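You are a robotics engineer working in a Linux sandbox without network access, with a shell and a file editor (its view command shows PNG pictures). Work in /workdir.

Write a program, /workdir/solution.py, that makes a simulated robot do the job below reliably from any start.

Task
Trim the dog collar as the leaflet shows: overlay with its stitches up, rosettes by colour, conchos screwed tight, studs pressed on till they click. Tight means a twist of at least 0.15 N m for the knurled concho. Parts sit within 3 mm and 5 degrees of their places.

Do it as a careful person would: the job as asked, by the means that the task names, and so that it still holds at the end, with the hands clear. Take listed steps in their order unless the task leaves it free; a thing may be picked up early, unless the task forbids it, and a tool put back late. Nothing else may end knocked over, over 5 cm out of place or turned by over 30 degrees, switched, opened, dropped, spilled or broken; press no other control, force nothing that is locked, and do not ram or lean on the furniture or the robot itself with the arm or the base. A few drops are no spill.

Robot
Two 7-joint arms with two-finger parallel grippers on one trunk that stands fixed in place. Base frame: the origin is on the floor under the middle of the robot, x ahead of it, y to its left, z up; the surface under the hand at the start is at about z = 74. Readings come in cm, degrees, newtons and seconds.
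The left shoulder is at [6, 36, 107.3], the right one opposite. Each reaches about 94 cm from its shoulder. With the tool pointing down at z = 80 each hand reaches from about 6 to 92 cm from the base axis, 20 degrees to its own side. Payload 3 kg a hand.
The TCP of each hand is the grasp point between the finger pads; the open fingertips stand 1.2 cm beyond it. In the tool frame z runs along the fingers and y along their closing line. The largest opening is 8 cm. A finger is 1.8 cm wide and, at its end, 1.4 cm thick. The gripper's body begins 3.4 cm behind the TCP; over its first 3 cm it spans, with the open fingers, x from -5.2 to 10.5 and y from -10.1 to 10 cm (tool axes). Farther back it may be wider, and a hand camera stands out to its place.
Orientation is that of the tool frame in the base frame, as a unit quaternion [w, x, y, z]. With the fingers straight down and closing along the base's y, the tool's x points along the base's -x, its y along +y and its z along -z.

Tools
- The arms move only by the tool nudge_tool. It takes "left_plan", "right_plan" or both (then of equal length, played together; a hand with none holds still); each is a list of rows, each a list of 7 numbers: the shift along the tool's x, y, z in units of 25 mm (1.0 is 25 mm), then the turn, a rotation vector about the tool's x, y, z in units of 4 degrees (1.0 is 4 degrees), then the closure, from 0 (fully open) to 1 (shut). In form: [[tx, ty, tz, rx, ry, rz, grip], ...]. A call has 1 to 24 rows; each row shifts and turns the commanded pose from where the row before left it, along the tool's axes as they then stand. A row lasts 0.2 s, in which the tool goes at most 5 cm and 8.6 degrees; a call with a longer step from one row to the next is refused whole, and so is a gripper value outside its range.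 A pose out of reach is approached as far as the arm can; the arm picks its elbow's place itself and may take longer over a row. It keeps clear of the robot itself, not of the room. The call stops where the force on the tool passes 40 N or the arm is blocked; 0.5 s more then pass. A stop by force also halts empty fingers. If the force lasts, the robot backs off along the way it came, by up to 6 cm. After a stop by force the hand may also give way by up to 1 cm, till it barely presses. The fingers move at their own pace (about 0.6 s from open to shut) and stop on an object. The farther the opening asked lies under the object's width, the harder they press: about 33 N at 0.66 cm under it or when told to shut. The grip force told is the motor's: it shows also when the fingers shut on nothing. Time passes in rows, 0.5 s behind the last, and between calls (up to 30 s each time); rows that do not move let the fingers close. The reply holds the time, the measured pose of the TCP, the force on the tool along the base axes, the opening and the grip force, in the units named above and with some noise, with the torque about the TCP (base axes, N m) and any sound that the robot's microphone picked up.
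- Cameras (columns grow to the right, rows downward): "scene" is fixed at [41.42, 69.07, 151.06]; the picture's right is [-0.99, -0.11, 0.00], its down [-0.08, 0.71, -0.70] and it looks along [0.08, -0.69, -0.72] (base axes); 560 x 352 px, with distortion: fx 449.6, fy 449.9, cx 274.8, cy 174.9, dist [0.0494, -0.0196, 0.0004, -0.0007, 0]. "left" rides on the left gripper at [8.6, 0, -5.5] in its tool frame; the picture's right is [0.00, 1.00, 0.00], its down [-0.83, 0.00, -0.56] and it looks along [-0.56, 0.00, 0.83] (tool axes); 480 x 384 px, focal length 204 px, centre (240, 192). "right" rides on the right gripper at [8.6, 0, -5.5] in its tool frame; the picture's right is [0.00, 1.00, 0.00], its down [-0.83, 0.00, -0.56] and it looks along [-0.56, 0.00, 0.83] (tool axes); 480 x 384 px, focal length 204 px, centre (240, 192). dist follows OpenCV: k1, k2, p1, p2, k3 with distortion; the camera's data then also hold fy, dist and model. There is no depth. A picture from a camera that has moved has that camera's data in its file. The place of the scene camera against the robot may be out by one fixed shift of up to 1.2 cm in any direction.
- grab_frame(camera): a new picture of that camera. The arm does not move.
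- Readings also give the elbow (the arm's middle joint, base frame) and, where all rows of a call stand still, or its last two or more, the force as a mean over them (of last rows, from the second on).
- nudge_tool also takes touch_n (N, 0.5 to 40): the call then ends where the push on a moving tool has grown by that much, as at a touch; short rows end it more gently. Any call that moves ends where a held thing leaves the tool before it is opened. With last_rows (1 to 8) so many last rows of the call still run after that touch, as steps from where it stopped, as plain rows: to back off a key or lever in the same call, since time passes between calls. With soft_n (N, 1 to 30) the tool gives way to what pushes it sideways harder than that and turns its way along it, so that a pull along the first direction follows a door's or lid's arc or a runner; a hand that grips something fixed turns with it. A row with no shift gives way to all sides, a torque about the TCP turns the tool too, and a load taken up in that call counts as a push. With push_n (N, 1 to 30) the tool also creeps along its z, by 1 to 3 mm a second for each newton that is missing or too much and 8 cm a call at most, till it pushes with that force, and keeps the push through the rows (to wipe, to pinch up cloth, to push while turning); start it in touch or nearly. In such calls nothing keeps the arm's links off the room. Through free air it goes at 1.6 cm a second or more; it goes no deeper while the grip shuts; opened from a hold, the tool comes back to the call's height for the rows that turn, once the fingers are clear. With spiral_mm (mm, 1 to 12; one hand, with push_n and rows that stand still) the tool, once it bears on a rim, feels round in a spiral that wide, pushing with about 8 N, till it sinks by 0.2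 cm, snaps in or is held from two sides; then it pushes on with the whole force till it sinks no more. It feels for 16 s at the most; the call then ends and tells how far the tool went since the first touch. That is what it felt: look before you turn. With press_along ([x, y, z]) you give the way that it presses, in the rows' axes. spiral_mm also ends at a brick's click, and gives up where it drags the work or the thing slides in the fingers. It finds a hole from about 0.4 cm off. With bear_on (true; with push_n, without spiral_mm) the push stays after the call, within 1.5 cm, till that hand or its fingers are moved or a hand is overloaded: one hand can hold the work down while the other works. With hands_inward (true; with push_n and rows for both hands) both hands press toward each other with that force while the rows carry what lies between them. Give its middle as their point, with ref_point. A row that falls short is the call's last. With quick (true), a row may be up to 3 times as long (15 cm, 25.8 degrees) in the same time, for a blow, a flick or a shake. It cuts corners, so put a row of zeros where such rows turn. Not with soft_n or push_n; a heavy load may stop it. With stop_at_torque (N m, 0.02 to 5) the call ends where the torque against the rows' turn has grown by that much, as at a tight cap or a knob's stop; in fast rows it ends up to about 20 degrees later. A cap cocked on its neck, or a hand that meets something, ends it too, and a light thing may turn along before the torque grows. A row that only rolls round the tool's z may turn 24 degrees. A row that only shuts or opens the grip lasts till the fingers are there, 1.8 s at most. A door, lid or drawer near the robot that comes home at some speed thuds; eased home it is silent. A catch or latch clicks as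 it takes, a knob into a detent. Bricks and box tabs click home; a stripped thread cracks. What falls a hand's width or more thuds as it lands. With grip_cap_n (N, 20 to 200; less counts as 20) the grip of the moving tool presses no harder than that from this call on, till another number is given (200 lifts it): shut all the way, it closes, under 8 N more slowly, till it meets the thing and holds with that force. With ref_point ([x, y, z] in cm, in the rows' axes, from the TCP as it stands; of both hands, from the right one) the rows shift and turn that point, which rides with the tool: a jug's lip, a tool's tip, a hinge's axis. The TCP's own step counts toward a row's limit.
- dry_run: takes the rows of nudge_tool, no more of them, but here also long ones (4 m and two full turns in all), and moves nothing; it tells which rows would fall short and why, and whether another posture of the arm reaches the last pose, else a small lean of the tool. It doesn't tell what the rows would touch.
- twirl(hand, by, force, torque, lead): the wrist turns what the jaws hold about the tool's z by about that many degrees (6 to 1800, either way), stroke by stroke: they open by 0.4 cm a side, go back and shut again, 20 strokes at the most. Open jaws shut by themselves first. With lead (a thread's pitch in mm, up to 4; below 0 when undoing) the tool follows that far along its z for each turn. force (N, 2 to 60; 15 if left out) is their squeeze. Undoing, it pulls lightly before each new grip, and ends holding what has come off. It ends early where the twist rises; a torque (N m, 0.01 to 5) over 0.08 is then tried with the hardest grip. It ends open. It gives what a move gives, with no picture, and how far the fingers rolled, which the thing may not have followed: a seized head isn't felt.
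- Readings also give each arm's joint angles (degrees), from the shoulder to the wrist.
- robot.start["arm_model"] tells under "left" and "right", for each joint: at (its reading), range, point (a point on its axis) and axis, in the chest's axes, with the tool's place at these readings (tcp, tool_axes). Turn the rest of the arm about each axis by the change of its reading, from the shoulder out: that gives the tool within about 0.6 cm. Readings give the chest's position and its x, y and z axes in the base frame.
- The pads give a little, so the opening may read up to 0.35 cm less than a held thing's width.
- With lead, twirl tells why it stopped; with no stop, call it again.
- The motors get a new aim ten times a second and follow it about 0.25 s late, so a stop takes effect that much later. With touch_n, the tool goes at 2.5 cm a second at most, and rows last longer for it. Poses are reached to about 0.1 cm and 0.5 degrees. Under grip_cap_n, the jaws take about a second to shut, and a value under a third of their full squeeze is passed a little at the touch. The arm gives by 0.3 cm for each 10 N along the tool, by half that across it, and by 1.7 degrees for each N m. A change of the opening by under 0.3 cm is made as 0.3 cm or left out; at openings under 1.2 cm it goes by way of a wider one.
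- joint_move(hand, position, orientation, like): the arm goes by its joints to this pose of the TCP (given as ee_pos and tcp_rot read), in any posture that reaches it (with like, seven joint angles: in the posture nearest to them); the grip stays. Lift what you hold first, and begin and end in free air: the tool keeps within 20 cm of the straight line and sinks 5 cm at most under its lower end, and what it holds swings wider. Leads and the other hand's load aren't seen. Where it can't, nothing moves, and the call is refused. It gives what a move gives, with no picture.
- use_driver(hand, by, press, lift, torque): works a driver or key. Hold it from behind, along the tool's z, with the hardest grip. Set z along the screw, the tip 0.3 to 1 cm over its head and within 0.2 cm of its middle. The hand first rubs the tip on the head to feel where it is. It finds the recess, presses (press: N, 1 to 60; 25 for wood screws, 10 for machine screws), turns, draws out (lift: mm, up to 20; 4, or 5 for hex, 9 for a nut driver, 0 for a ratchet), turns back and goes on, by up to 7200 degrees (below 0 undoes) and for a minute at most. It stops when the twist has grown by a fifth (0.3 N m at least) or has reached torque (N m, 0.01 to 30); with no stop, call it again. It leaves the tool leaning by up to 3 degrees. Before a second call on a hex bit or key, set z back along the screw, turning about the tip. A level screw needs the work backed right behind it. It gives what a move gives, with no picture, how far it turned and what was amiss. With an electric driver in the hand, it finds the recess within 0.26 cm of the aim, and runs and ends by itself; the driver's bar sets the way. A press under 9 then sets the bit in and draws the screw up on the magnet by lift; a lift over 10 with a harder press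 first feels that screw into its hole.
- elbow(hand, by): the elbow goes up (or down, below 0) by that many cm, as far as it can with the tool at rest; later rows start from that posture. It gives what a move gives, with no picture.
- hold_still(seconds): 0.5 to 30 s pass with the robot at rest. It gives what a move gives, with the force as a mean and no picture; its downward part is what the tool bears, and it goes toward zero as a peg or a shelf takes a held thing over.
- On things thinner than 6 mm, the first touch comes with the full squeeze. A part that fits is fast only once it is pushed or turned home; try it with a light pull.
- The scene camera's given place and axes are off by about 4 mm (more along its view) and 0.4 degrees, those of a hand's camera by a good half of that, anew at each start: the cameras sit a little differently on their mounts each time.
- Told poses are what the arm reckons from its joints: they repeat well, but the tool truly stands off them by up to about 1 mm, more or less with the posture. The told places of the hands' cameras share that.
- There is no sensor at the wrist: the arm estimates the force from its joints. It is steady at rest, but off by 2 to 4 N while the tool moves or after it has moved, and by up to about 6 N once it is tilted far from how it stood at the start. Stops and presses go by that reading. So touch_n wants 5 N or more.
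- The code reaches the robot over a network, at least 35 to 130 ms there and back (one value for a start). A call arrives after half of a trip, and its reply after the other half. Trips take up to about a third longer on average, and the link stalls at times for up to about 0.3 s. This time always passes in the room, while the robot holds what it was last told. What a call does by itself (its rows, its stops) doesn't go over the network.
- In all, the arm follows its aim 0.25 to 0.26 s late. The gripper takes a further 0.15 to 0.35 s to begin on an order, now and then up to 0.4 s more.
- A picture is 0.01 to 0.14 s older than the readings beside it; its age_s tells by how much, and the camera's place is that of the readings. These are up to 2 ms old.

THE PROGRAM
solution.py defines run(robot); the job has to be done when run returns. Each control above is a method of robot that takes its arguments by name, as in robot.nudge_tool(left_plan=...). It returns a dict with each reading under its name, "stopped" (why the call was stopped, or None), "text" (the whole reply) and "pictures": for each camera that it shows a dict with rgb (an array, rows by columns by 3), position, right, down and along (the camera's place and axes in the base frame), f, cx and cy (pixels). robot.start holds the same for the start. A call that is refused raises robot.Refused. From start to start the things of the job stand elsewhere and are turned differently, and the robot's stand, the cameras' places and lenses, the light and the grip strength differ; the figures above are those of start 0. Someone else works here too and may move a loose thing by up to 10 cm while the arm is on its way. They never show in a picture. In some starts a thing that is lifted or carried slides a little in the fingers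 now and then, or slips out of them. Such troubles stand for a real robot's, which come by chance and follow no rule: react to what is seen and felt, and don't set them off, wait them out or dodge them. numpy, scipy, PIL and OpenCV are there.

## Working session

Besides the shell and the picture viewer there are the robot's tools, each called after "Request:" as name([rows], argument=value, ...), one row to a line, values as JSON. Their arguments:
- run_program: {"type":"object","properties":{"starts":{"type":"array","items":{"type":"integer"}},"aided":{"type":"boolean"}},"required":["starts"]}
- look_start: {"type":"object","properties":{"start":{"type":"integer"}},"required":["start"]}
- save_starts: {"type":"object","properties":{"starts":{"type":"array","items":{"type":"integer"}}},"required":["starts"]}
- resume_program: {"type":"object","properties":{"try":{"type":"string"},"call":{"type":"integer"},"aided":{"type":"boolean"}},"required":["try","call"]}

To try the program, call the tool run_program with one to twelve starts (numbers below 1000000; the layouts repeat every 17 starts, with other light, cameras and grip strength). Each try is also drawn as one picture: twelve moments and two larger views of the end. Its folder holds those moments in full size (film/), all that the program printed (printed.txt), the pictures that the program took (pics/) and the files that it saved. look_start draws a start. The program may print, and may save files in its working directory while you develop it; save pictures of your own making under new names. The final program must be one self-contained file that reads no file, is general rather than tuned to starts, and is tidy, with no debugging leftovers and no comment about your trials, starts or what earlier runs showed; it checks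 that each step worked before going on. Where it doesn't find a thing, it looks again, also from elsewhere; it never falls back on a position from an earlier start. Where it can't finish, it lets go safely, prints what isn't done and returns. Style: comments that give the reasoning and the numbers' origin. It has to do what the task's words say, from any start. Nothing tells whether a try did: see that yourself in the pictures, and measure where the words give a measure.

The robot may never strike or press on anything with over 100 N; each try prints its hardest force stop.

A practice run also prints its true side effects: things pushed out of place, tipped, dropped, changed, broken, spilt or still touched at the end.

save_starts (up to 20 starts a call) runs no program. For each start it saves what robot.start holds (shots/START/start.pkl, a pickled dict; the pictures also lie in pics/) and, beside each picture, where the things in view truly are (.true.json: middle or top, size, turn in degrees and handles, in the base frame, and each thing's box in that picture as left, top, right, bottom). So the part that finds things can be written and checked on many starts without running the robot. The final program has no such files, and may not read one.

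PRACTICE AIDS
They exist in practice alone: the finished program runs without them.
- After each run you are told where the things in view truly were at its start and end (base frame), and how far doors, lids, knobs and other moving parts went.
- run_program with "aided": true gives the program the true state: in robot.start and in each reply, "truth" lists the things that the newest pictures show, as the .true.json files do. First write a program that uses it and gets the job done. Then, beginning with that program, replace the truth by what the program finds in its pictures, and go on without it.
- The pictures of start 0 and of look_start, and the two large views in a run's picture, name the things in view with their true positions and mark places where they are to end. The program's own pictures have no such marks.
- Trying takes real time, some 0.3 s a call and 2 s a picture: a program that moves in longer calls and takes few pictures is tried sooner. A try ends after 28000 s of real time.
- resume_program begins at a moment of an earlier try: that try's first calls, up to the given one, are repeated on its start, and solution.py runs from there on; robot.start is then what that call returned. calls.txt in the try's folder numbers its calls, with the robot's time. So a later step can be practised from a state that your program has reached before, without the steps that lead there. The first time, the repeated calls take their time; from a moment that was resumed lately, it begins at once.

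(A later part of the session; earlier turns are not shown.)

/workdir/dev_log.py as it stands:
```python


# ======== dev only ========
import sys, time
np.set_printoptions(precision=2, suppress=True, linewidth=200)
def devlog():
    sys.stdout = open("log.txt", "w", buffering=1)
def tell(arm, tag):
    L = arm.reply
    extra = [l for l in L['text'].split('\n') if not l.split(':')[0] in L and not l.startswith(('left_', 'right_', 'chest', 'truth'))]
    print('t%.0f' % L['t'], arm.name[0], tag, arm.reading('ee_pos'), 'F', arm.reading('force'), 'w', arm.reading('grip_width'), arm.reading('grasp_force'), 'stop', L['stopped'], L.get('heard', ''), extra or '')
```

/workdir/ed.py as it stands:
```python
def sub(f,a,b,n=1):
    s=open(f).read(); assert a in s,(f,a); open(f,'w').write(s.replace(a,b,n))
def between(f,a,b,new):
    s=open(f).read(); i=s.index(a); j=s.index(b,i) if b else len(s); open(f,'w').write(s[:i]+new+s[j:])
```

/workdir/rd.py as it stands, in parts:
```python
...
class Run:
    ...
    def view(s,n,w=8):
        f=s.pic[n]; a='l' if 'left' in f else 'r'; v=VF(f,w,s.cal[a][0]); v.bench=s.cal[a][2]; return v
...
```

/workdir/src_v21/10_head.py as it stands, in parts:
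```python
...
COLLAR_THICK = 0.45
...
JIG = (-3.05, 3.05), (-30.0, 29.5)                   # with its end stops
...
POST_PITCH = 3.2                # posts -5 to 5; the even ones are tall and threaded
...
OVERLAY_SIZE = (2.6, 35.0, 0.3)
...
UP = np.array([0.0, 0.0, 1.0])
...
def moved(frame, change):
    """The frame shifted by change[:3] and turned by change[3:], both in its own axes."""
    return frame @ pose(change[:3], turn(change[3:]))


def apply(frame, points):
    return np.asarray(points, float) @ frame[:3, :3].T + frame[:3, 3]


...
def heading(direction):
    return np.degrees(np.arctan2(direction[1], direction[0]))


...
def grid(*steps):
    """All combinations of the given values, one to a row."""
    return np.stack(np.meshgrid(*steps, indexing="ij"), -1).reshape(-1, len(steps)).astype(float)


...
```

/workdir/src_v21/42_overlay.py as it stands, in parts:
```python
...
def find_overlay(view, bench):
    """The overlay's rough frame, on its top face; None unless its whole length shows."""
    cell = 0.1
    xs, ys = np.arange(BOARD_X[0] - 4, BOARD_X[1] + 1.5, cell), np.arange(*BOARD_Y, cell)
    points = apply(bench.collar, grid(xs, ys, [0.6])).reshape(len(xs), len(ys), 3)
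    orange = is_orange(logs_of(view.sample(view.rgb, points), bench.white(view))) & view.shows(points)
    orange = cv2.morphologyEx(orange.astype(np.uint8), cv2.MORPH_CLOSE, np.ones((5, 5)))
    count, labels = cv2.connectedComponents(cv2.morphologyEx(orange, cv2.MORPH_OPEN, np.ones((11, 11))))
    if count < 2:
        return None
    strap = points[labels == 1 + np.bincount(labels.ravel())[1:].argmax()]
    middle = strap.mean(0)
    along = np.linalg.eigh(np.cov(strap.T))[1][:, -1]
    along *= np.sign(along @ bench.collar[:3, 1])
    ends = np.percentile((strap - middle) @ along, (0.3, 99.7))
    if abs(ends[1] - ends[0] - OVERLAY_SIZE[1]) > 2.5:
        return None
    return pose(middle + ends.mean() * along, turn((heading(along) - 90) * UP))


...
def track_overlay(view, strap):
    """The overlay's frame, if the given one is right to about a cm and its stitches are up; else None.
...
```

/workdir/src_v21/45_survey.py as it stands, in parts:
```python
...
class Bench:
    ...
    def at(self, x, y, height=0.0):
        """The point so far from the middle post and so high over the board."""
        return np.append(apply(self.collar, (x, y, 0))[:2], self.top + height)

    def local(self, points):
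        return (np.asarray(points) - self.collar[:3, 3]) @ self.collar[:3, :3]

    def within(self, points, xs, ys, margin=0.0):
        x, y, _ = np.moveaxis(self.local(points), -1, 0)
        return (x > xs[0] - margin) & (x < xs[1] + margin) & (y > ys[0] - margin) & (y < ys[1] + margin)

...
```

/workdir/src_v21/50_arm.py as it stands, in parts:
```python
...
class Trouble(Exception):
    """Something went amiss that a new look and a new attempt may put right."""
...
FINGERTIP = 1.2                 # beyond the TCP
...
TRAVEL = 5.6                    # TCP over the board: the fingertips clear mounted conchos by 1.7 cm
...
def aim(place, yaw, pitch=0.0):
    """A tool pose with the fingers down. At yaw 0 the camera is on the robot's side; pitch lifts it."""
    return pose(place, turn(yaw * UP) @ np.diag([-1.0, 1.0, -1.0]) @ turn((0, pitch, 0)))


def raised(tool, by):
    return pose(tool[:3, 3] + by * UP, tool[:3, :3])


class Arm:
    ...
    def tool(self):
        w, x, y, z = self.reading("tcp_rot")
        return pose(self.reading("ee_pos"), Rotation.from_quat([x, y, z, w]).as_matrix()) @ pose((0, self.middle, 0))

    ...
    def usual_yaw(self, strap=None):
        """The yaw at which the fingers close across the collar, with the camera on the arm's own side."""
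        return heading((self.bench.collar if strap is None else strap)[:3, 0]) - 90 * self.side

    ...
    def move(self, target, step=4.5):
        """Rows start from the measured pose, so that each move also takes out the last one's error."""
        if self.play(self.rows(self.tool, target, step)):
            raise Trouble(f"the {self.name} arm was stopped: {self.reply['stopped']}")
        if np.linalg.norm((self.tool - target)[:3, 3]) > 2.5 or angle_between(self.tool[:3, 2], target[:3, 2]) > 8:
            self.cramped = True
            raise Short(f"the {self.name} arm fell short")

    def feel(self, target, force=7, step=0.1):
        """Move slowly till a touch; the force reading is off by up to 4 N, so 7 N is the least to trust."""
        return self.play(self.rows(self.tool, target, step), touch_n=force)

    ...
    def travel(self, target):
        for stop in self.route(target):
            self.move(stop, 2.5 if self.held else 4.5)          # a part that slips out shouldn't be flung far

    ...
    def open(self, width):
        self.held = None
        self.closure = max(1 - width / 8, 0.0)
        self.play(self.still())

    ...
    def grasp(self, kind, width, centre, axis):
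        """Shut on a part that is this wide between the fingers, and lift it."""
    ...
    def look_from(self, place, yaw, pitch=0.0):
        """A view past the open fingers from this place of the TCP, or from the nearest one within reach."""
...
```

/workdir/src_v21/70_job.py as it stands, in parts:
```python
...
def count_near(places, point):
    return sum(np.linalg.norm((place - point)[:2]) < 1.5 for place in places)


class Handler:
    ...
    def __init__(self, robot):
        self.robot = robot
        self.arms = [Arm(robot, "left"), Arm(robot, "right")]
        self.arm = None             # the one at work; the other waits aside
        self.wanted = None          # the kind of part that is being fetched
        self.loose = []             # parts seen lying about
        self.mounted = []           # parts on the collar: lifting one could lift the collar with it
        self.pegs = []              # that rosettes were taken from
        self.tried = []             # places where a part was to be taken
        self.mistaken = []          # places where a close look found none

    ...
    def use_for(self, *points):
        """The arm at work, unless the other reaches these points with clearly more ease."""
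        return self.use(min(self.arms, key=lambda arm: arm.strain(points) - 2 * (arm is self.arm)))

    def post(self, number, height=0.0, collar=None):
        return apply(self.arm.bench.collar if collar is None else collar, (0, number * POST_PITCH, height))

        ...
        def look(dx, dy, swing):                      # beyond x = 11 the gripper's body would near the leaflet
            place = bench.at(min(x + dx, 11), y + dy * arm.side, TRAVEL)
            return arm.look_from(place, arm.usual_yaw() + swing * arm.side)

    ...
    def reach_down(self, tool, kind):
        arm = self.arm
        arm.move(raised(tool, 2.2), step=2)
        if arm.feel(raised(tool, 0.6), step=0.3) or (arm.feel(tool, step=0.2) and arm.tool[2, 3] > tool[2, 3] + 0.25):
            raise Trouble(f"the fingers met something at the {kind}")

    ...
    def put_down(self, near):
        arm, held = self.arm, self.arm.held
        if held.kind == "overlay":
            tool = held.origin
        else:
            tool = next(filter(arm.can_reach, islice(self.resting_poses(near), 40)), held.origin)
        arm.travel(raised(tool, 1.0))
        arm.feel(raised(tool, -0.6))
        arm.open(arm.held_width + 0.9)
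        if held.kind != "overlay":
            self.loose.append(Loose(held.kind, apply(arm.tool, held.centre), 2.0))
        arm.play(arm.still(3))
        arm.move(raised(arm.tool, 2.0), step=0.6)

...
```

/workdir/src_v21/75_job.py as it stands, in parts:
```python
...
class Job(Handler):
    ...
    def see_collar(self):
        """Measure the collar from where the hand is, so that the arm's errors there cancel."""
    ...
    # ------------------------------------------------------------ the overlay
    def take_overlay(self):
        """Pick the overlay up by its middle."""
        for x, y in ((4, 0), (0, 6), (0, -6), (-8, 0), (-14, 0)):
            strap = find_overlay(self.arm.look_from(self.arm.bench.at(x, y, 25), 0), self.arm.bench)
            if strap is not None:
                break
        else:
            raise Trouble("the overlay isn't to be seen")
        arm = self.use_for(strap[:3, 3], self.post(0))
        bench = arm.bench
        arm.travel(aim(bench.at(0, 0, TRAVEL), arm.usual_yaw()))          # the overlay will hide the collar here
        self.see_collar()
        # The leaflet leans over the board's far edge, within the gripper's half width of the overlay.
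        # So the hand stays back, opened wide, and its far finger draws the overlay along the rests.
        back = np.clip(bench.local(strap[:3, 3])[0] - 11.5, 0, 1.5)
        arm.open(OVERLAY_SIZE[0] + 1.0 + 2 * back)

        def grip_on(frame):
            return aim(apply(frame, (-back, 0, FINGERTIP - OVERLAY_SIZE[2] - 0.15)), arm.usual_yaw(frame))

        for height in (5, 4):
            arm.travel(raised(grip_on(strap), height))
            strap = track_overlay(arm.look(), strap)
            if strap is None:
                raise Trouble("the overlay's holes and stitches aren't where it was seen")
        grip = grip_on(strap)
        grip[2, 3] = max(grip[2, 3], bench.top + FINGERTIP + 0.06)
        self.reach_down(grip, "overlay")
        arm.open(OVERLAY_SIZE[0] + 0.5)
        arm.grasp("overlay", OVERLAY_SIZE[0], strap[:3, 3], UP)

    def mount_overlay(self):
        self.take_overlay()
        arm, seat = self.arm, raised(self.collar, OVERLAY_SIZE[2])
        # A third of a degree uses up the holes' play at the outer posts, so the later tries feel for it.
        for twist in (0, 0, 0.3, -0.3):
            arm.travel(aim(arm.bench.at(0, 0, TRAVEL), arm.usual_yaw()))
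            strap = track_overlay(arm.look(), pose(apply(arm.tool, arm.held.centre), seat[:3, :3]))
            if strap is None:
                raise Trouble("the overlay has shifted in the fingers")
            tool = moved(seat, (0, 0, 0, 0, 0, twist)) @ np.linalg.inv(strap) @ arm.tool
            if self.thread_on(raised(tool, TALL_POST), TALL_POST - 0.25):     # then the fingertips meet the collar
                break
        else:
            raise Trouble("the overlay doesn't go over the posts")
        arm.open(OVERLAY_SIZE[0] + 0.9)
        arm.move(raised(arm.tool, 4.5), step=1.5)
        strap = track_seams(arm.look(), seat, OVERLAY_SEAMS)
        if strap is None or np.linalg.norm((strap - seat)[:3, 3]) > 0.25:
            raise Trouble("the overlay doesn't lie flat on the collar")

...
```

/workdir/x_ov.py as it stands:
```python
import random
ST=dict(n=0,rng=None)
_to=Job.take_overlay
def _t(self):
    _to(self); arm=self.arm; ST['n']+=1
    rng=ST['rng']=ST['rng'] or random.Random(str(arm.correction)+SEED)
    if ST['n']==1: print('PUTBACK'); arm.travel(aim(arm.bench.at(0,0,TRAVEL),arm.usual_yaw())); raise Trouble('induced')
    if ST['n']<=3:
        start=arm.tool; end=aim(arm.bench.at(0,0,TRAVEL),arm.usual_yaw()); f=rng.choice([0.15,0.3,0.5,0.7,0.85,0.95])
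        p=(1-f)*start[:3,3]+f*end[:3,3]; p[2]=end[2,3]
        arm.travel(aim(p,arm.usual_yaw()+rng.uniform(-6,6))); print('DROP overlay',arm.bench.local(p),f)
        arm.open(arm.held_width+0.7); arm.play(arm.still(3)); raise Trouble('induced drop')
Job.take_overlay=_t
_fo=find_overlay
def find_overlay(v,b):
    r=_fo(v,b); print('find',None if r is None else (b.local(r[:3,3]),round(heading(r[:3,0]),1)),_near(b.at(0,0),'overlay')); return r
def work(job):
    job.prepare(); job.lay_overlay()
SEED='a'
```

View /workdir/view/a.png

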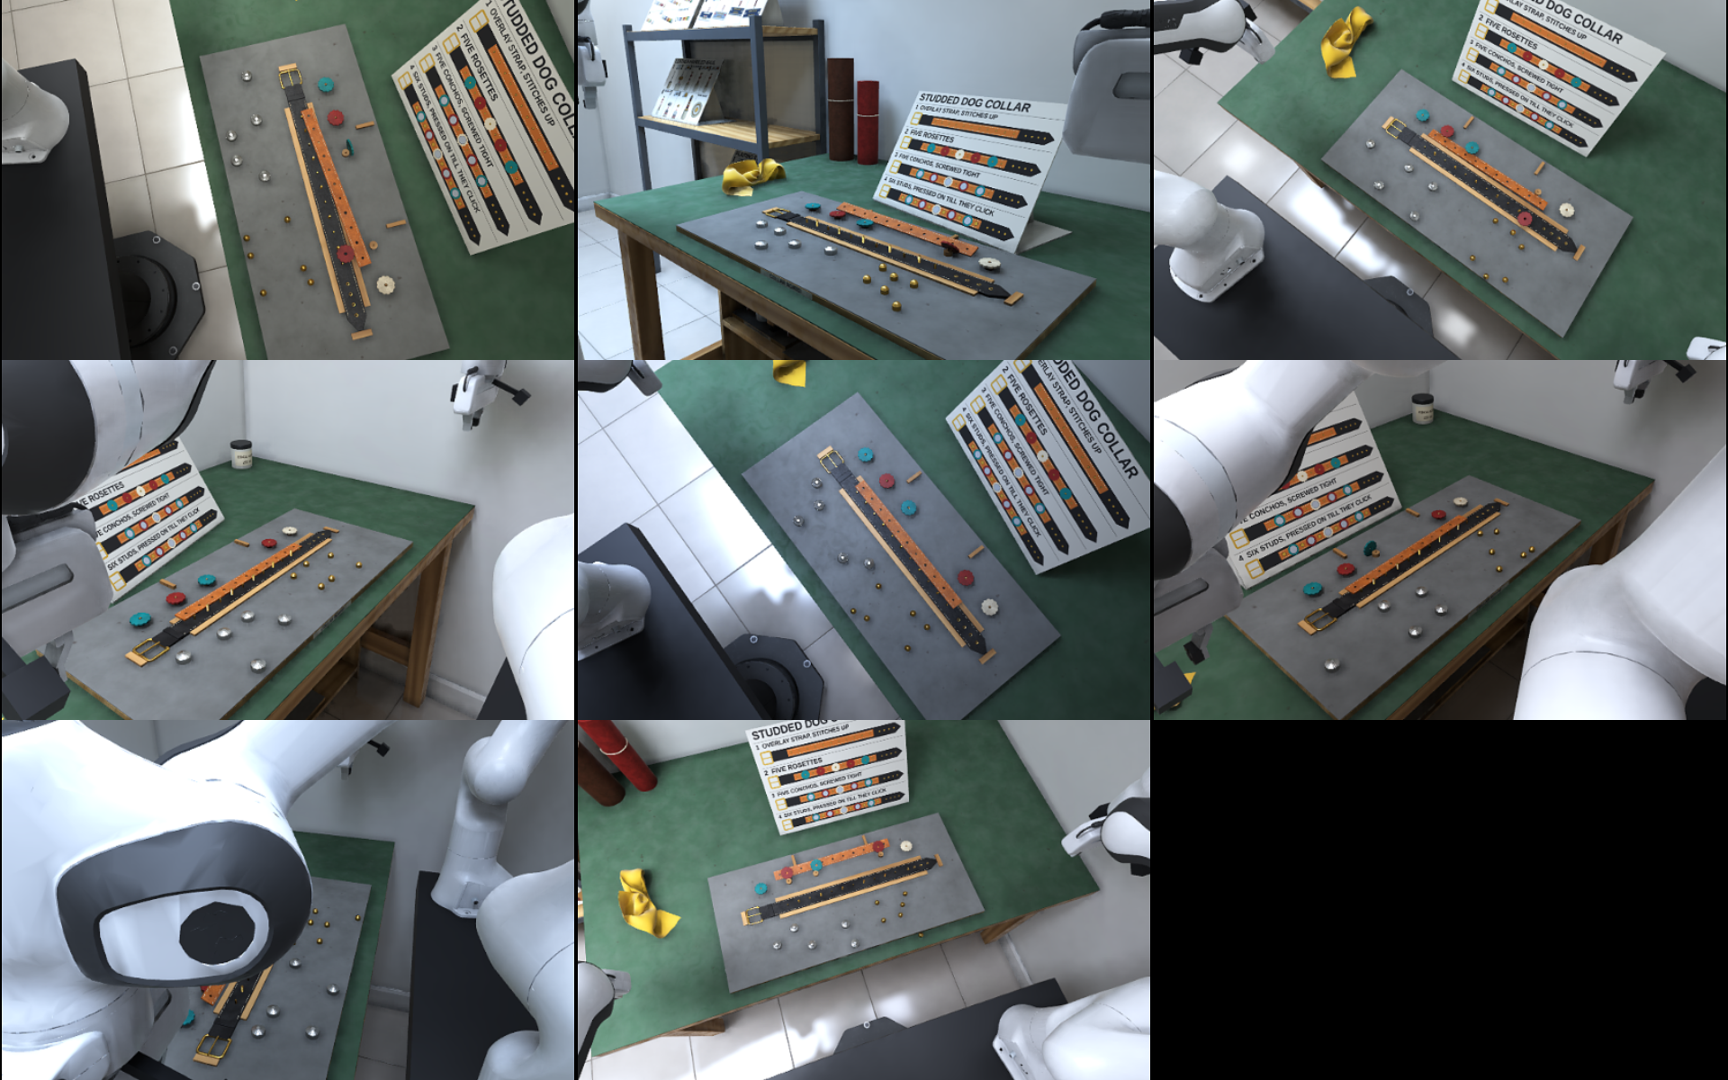

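```bash
cd /workdir && python3 - <<'E'
from ed import *
between('src/75_job.py','    def take_overlay(self):','    def mount_overlay','''    def take_overlay(self):
        """Pick the overlay up by its middle."""
        for x, y in ((4, 0), (0, 6), (0, -6), (-8, 0), (-14, 0)):
            rough = find_overlay(self.arm.look_from(self.arm.bench.at(x, y, 25), 0), self.arm.bench)
            if rough is not None:
                break
        else:
            raise Trouble("the overlay isn't to be seen")
        arm = self.use_for(rough[:3, 3], self.post(0))
        bench, strap = arm.bench, rough
        arm.travel(aim(bench.at(0, 0, TRAVEL), arm.usual_yaw()))          # the overlay will hide the collar here
        self.see_collar()
        self.tried.append(rough[:3, 3])
        # The leaflet leans over the board's far edge, within the gripper's half width of the overlay.
        # So the hand stays back, opened wide, and its far finger draws the overlay along the rests.
        x, y, _ = bench.local(rough[:3, 3])
        back = np.clip(x - 11.5, 0, 1.5)
        along = POST_PITCH / 2 - y % POST_PITCH if abs(x) < 4.5 else 0    # by the collar, the fingers go between posts
        arm.open(OVERLAY_SIZE[0] + 1.0 + 2 * back)

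        def grip_on(frame):
            return aim(apply(frame, (-back, along, FINGERTIP - OVERLAY_SIZE[2] - 0.15)), arm.usual_yaw(frame))

        for height in (5, 4):
            arm.travel(raised(grip_on(strap), height))
            strap = track_overlay(arm.look(), strap)
            if strap is None:
                if count_near(self.tried, rough[:3, 3]) > 1:
                    self.grope_for_overlay(grip_on(rough))
                raise Trouble("the overlay doesn't lie flat where it was seen")
        grip = grip_on(strap)
        grip[2, 3] = max(grip[2, 3], self.floors_under(grip).max() + FINGERTIP + 0.06)
        self.reach_down(grip, "overlay")
        arm.open(OVERLAY_SIZE[0] + 0.5)
        arm.grasp("overlay", OVERLAY_SIZE[0], strap[:3, 3], UP)
        if self.rests is None:
            self.rests = arm.held.origin

    def floors_under(self, grip):
        """The height of board or bare jig under each finger's way to the overlay's edge."""
        bench = self.arm.bench
        return bench.top + COLLAR_THICK * bench.within(apply(grip, grid([0], (-2.2, 2.2), [0])), *JIG, 0.9)

    def grope_for_overlay(self, grip):
        """A leaning overlay can't be measured. Take it as low as each finger gets, to lay it on its rests again."""
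        arm, floors = self.arm, self.floors_under(grip)
        opening = OVERLAY_SIZE[0] + 1.6
        grip = moved(grip, (0, 0, 0, np.degrees((floors[0] - floors[1]) / opening), 0, 0))
        grip[2, 3] = floors.mean() + FINGERTIP + 0.15
        arm.open(opening)
        arm.move(raised(grip, 3), step=2)
        if arm.feel(grip, step=0.25):
            arm.move(raised(arm.tool, 0.25))
        arm.grasp("overlay", OVERLAY_SIZE[0] - 0.1, arm.tool[:3, 3], UP)  # it is narrower for its lean

''')
sub('src/70_job.py','''        self.pegs = []              # that rosettes were taken from
''','''        self.pegs = []              # that rosettes were taken from
        self.rests = None           # the pose in which the overlay was first taken
''')
sub('src/70_job.py','''            tool = held.origin
        else:''','''            tool = held.origin if self.rests is None else self.rests
        else:''')
sub('src/70_job.py','''        arm.travel(raised(tool, 1.0))
        arm.feel(raised(tool, -0.6))
''','''        arm.travel(raised(tool, 1.0))
        arm.feel(raised(tool, -0.7))
''')
sub('src/42_overlay.py','''cv2.MORPH_CLOSE, np.ones((5, 5)))
    count''','''cv2.MORPH_CLOSE, np.ones((5, 45)))     # a rosette may lie on it
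    count''')
E
cat > t_o2.py <<'E'
from rd import *
for s in (3,4,6,9,10,13,16,8):
    R=Run(f'023_start{s}'); out=[]
    for n in [n for n in R.pic if n>75]:
        v=R.view(n)
        if v.tool[2,3]>97:
            r=find_overlay(v,v.bench); out.append(None if r is None else (*v.bench.local(r[:3,3])[:2].round(1).tolist(),round(heading(r[:3,0]))))
    print(s,out[:9])
E
python3 t_o2.py; sed -i 's/if ST\[.n.\]<=3:/if ST["n"]<=2:/' x_ov.py; sed -i "s/if ST\['n'\]==1: print/if ST['n']==0: print/; s/if ST\[\"n\"\]<=2:/if ST['n']<=1:/" x_ov.py; grep -n "ST\[" x_ov.py | cut -c1-80; ./build.sh x_ov.py
```

```text
3 [(12.5, -0.1, 0), (11.7, -0.0, 0), (10.0, 0.2, 3), (2.6, 0.1, 4), (2.6, -0.0, 4), (2.6, 0.1, 4), (2.6, 0.0, 4), (2.6, 0.0, 4), (2.6, 0.1, 5)]
4 [(12.5, -0.2, 0), (11.4, -0.2, 0), (10.5, -0.2, -3), (10.5, -0.1, -2), (10.5, -0.1, -2), (10.5, -0.2, -2), (10.5, -0.2, -2), (10.5, -0.2, -2), (10.4, -0.2, -2)]
6 [(12.5, -0.0, 0), (11.4, 0.1, 0), (3.2, 0.0, 2), (3.3, 0.0, 2), (3.3, 0.0, 2), (3.3, 0.0, 2), (3.3, 0.0, 2), (4.3, 0.0, 1), (4.3, -0.0, 0)]
9 [(12.5, -0.0, 0), (11.6, -0.1, 0), (1.6, -0.1, -1), (1.6, -0.1, -1), (1.6, -0.1, -1), (1.6, -0.2, -1), (1.6, -0.1, -1), (1.6, -0.1, -1), (1.6, -0.1, -1)]
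10 [(12.6, -0.1, 0), (11.4, -0.0, 0), (1.5, -0.2, 0), (1.5, -0.2, 0), (1.6, -0.2, 0), (1.5, -0.2, 0), (1.6, -0.2, 0), (1.6, -0.1, 0), (1.4, -0.1, 0)]
13 [(12.5, -0.0, 0), (11.6, -0.0, 0), (10.0, 0.2, 4), (1.8, 0.1, 1), (1.8, 0.0, 1), (1.8, 0.0, 1), (1.7, 0.0, 1), (1.8, -0.0, 1), (1.7, 0.0, 1)]
16 [(12.4, -0.1, 0), (11.6, -0.0, 0), (5.0, -0.2, 0), (4.9, -0.1, 0), (5.0, -0.1, 0), (5.0, -0.2, 0), (5.0, -0.1, 1), (5.0, -0.1, 0), (4.9, -0.1, 0)]
8 [(12.6, -0.0, 0), (11.6, -0.0, 1), (9.6, -0.2, 1), (9.7, -0.1, 0), (9.6, -0.2, 1), (9.5, -0.2, 0), (9.5, -0.0, 0), (9.7, -0.2, 1), (9.6, -0.1, 1)]
5:    _to(self); arm=self.arm; ST['n']+=1
6:    rng=ST['rng']=ST['rng'] or random.Random(str(arm.correction)+SEED)
7:    if ST['n']==0: print('PUTBACK'); arm.travel(aim(arm.bench.at(0,0,TRAVEL),a
8:    if ST['n']<=1:
```

```bash
cd /workdir && ls && wc -l src/*.py solution.py && cat build.sh && tail -60 solution.py
```

```text
base0.py
build.sh
cal.pkl
cases.pkl
dat.py
dev_log.py
dev_tail.py
devv.py
ed.py
ev.sh
exp1.py
lg.sh
loc1.pkl
loc2.pkl
mont.py
pics
q1.py
rd.py
rows.pkl
runs
shots
sm.sh
solution.py
src
src_v14
src_v18
src_v21
start0
t_b.py
t_cal.py
t_e.py
t_f.py
t_g.py
t_h.py
t_h2.py
t_j.py
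t_k.py
t_k2.py
t_l.py
t_m.py
t_o.py
t_o2.py
t_p.py
t_s.py
t_u.py
t_u2.py
t_v.py
t_w.py
t_x.py
t_y.py
t_z.py
twin.pkl
twin2.pkl
view
vis.py
x_look.py
x_ov.py
x_reach.py
xa.py
xb.py
xd.py
xs.py
xs2.py
    84 src/10_head.py
    82 src/20_view.py
   176 src/30_shape.py
   120 src/40_collar.py
    76 src/42_overlay.py
   115 src/45_survey.py
    37 src/47_leaflet.py
   213 src/50_arm.py
   123 src/60_grasp.py
   250 src/70_job.py
   320 src/75_job.py
    12 src/80_run.py
  1684 solution.py
  3292 total
#!/bin/bash
cd /workdir; cat src/[1-7]*.py dev_log.py dev_tail.py $1 > solution.py; python3 -c "import solution"
            if k == 'grab_frame':
                TRUTH['last'] = rep.get('truth', []); TRUTH['pic'] = s.n
            if k in ('twirl', 'joint_move') or rep.get('heard') or 'spiral_mm' in kw or (k != 'dry_run' and rep.get('stopped') and 'as much as was asked' not in rep['stopped']):
                h = kw.get('hand') or ('left' if 'left_plan' in kw else 'right')
                extra = [l for l in rep['text'].split('\n') if not l.startswith(('left', 'right', 'chest', 'truth', 't:'))]
                if k == 'twirl': extra.append(rep.get('fingers rolled', 'NOKEY'))
                print(f"   #{s.n} {k} t{rep['t']:.0f}", rep[h + '_ee_pos'], 'F', rep[h + '_force'], 'w', rep[h + '_grip_width'], extra)
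            return rep
        return f
def _p(job, *a): print(f"#{job.robot.n} t{job.arm.reply['t']:.0f} {time.strftime('%M:%S')} {job.arm.name[0]}", *a)
_wrap(Job, 'calibrate', lambda j, r, a, k: _p(j, 'cal', a[0].correction, 'mid %.2f' % a[0].middle, a[0].bench.collar[:3, 3], 'yaw %.2f' % heading(a[0].bench.collar[:3, 0])))
_wrap(Job, 'read_colours', lambda j, r, a, k: _p(j, 'colours', j.colours))
_wrap(Job, 'survey', lambda j, r, a, k: _p(j, 'loose', ' '.join('%s(%d,%d)%.1f' % (p.kind[:3], *j.arm.bench.local(p.centre)[:2].round(), p.likeness) for p in j.loose)))
_wrap(Job, 'inspect', lambda j, r, a, k: _p(j, 'inspect', a[0].kind, r[0].centre, 'tilt %.0f hd %.0f' % (angle_between(r[0].axis, UP), heading(r[0].axis)), np.array([likeness(KINDS[a[0].kind].shape, v, r[0]) for v in r[1]]), _near(r[0].centre)))
def _gr(arm, r, a, k):
    _p(JOB[0], 'pick', arm.held.centre, arm.held.axis, 'yaw %.0f pitch %.0f' % (arm.yaw_of(arm.tool), np.degrees(np.arcsin(arm.tool[2, 0]))), 'w', arm.held_width, arm.reading('grasp_force'), 'j56', arm.reading('joint angles')[4:6])
JOB = []
_wrap(Arm, 'grasp', _gr)
_wrap(Job, 'put_down', lambda j, r, a, k: _p(j, 'put_down', j.loose[-1].centre, 'pitch %.0f' % np.degrees(np.arcsin(j.arm.tool[2, 0])), 'j56', j.arm.reading('joint angles')[4:6]))
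_wrap(Job, 'see_collar', lambda j, r, a, k: j.arm.held and TRUTH.update(held=(j.arm.bench.local(j.collar[:3, 3]), _near(apply(j.arm.tool, j.arm.held.centre)))))
_wrap(Job, 'thread_on', lambda j, r, a, k: _p(j, 'thread', r, 'sunk %.2f of %.2f' % (a[0][2, 3] - j.arm.tool[2, 3], a[1]), 'col', *TRUTH.get('held', [])))
LIK = []
_lik = likeness
def likeness(*a, **k):
    r = _lik(*a, **k); LIK.append(round(float(r), 2)); return r
_gu = Job.gap_under
def _gu2(self, *a):
    LIK.clear(); return _gu(self, *a)
Job.gap_under = _gu2
_wrap(Job, 'gap_under', lambda j, r, a, k: _p(j, 'sat', a[1], r and '%.2f' % r, LIK, _near(j.post(a[1], MOUNTS[a[0]].seat + a[0].height / 2))))
_wrap(Job, 'mount_overlay', lambda j, r, a, k: _p(j, 'overlay', _near(j.post(0, 0.15), 'overlay')))
def work(job):
    job.prepare(); job.lay_overlay(); job.set_rosettes(); job.screw_conchos(); job.press_studs()
def run(robot):
    import traceback
    devlog()
    job = Job(Spy(robot)); JOB.append(job)
    try: work(job); print('ALL DONE')
    except Exception: print(traceback.format_exc())
    job.withdraw()
    print(job.arm.reply['t'], file=sys.__stdout__)
import random
ST=dict(n=0,rng=None)
_to=Job.take_overlay
def _t(self):
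    _to(self); arm=self.arm; ST['n']+=1
    rng=ST['rng']=ST['rng'] or random.Random(str(arm.correction)+SEED)
    if ST['n']==0: print('PUTBACK'); arm.travel(aim(arm.bench.at(0,0,TRAVEL),arm.usual_yaw())); raise Trouble('induced')
    if ST['n']<=1:
        start=arm.tool; end=aim(arm.bench.at(0,0,TRAVEL),arm.usual_yaw()); f=rng.choice([0.15,0.3,0.5,0.7,0.85,0.95])
        p=(1-f)*start[:3,3]+f*end[:3,3]; p[2]=end[2,3]
        arm.travel(aim(p,arm.usual_yaw()+rng.uniform(-6,6))); print('DROP overlay',arm.bench.local(p),f)
        arm.open(arm.held_width+0.7); arm.play(arm.still(3)); raise Trouble('induced drop')
Job.take_overlay=_t
_fo=find_overlay
def find_overlay(v,b):
    r=_fo(v,b); print('find',None if r is None else (b.local(r[:3,3]),round(heading(r[:3,0]),1)),_near(b.at(0,0),'overlay')); return r
def work(job):
    job.prepare(); job.lay_overlay()
SEED='a'
```

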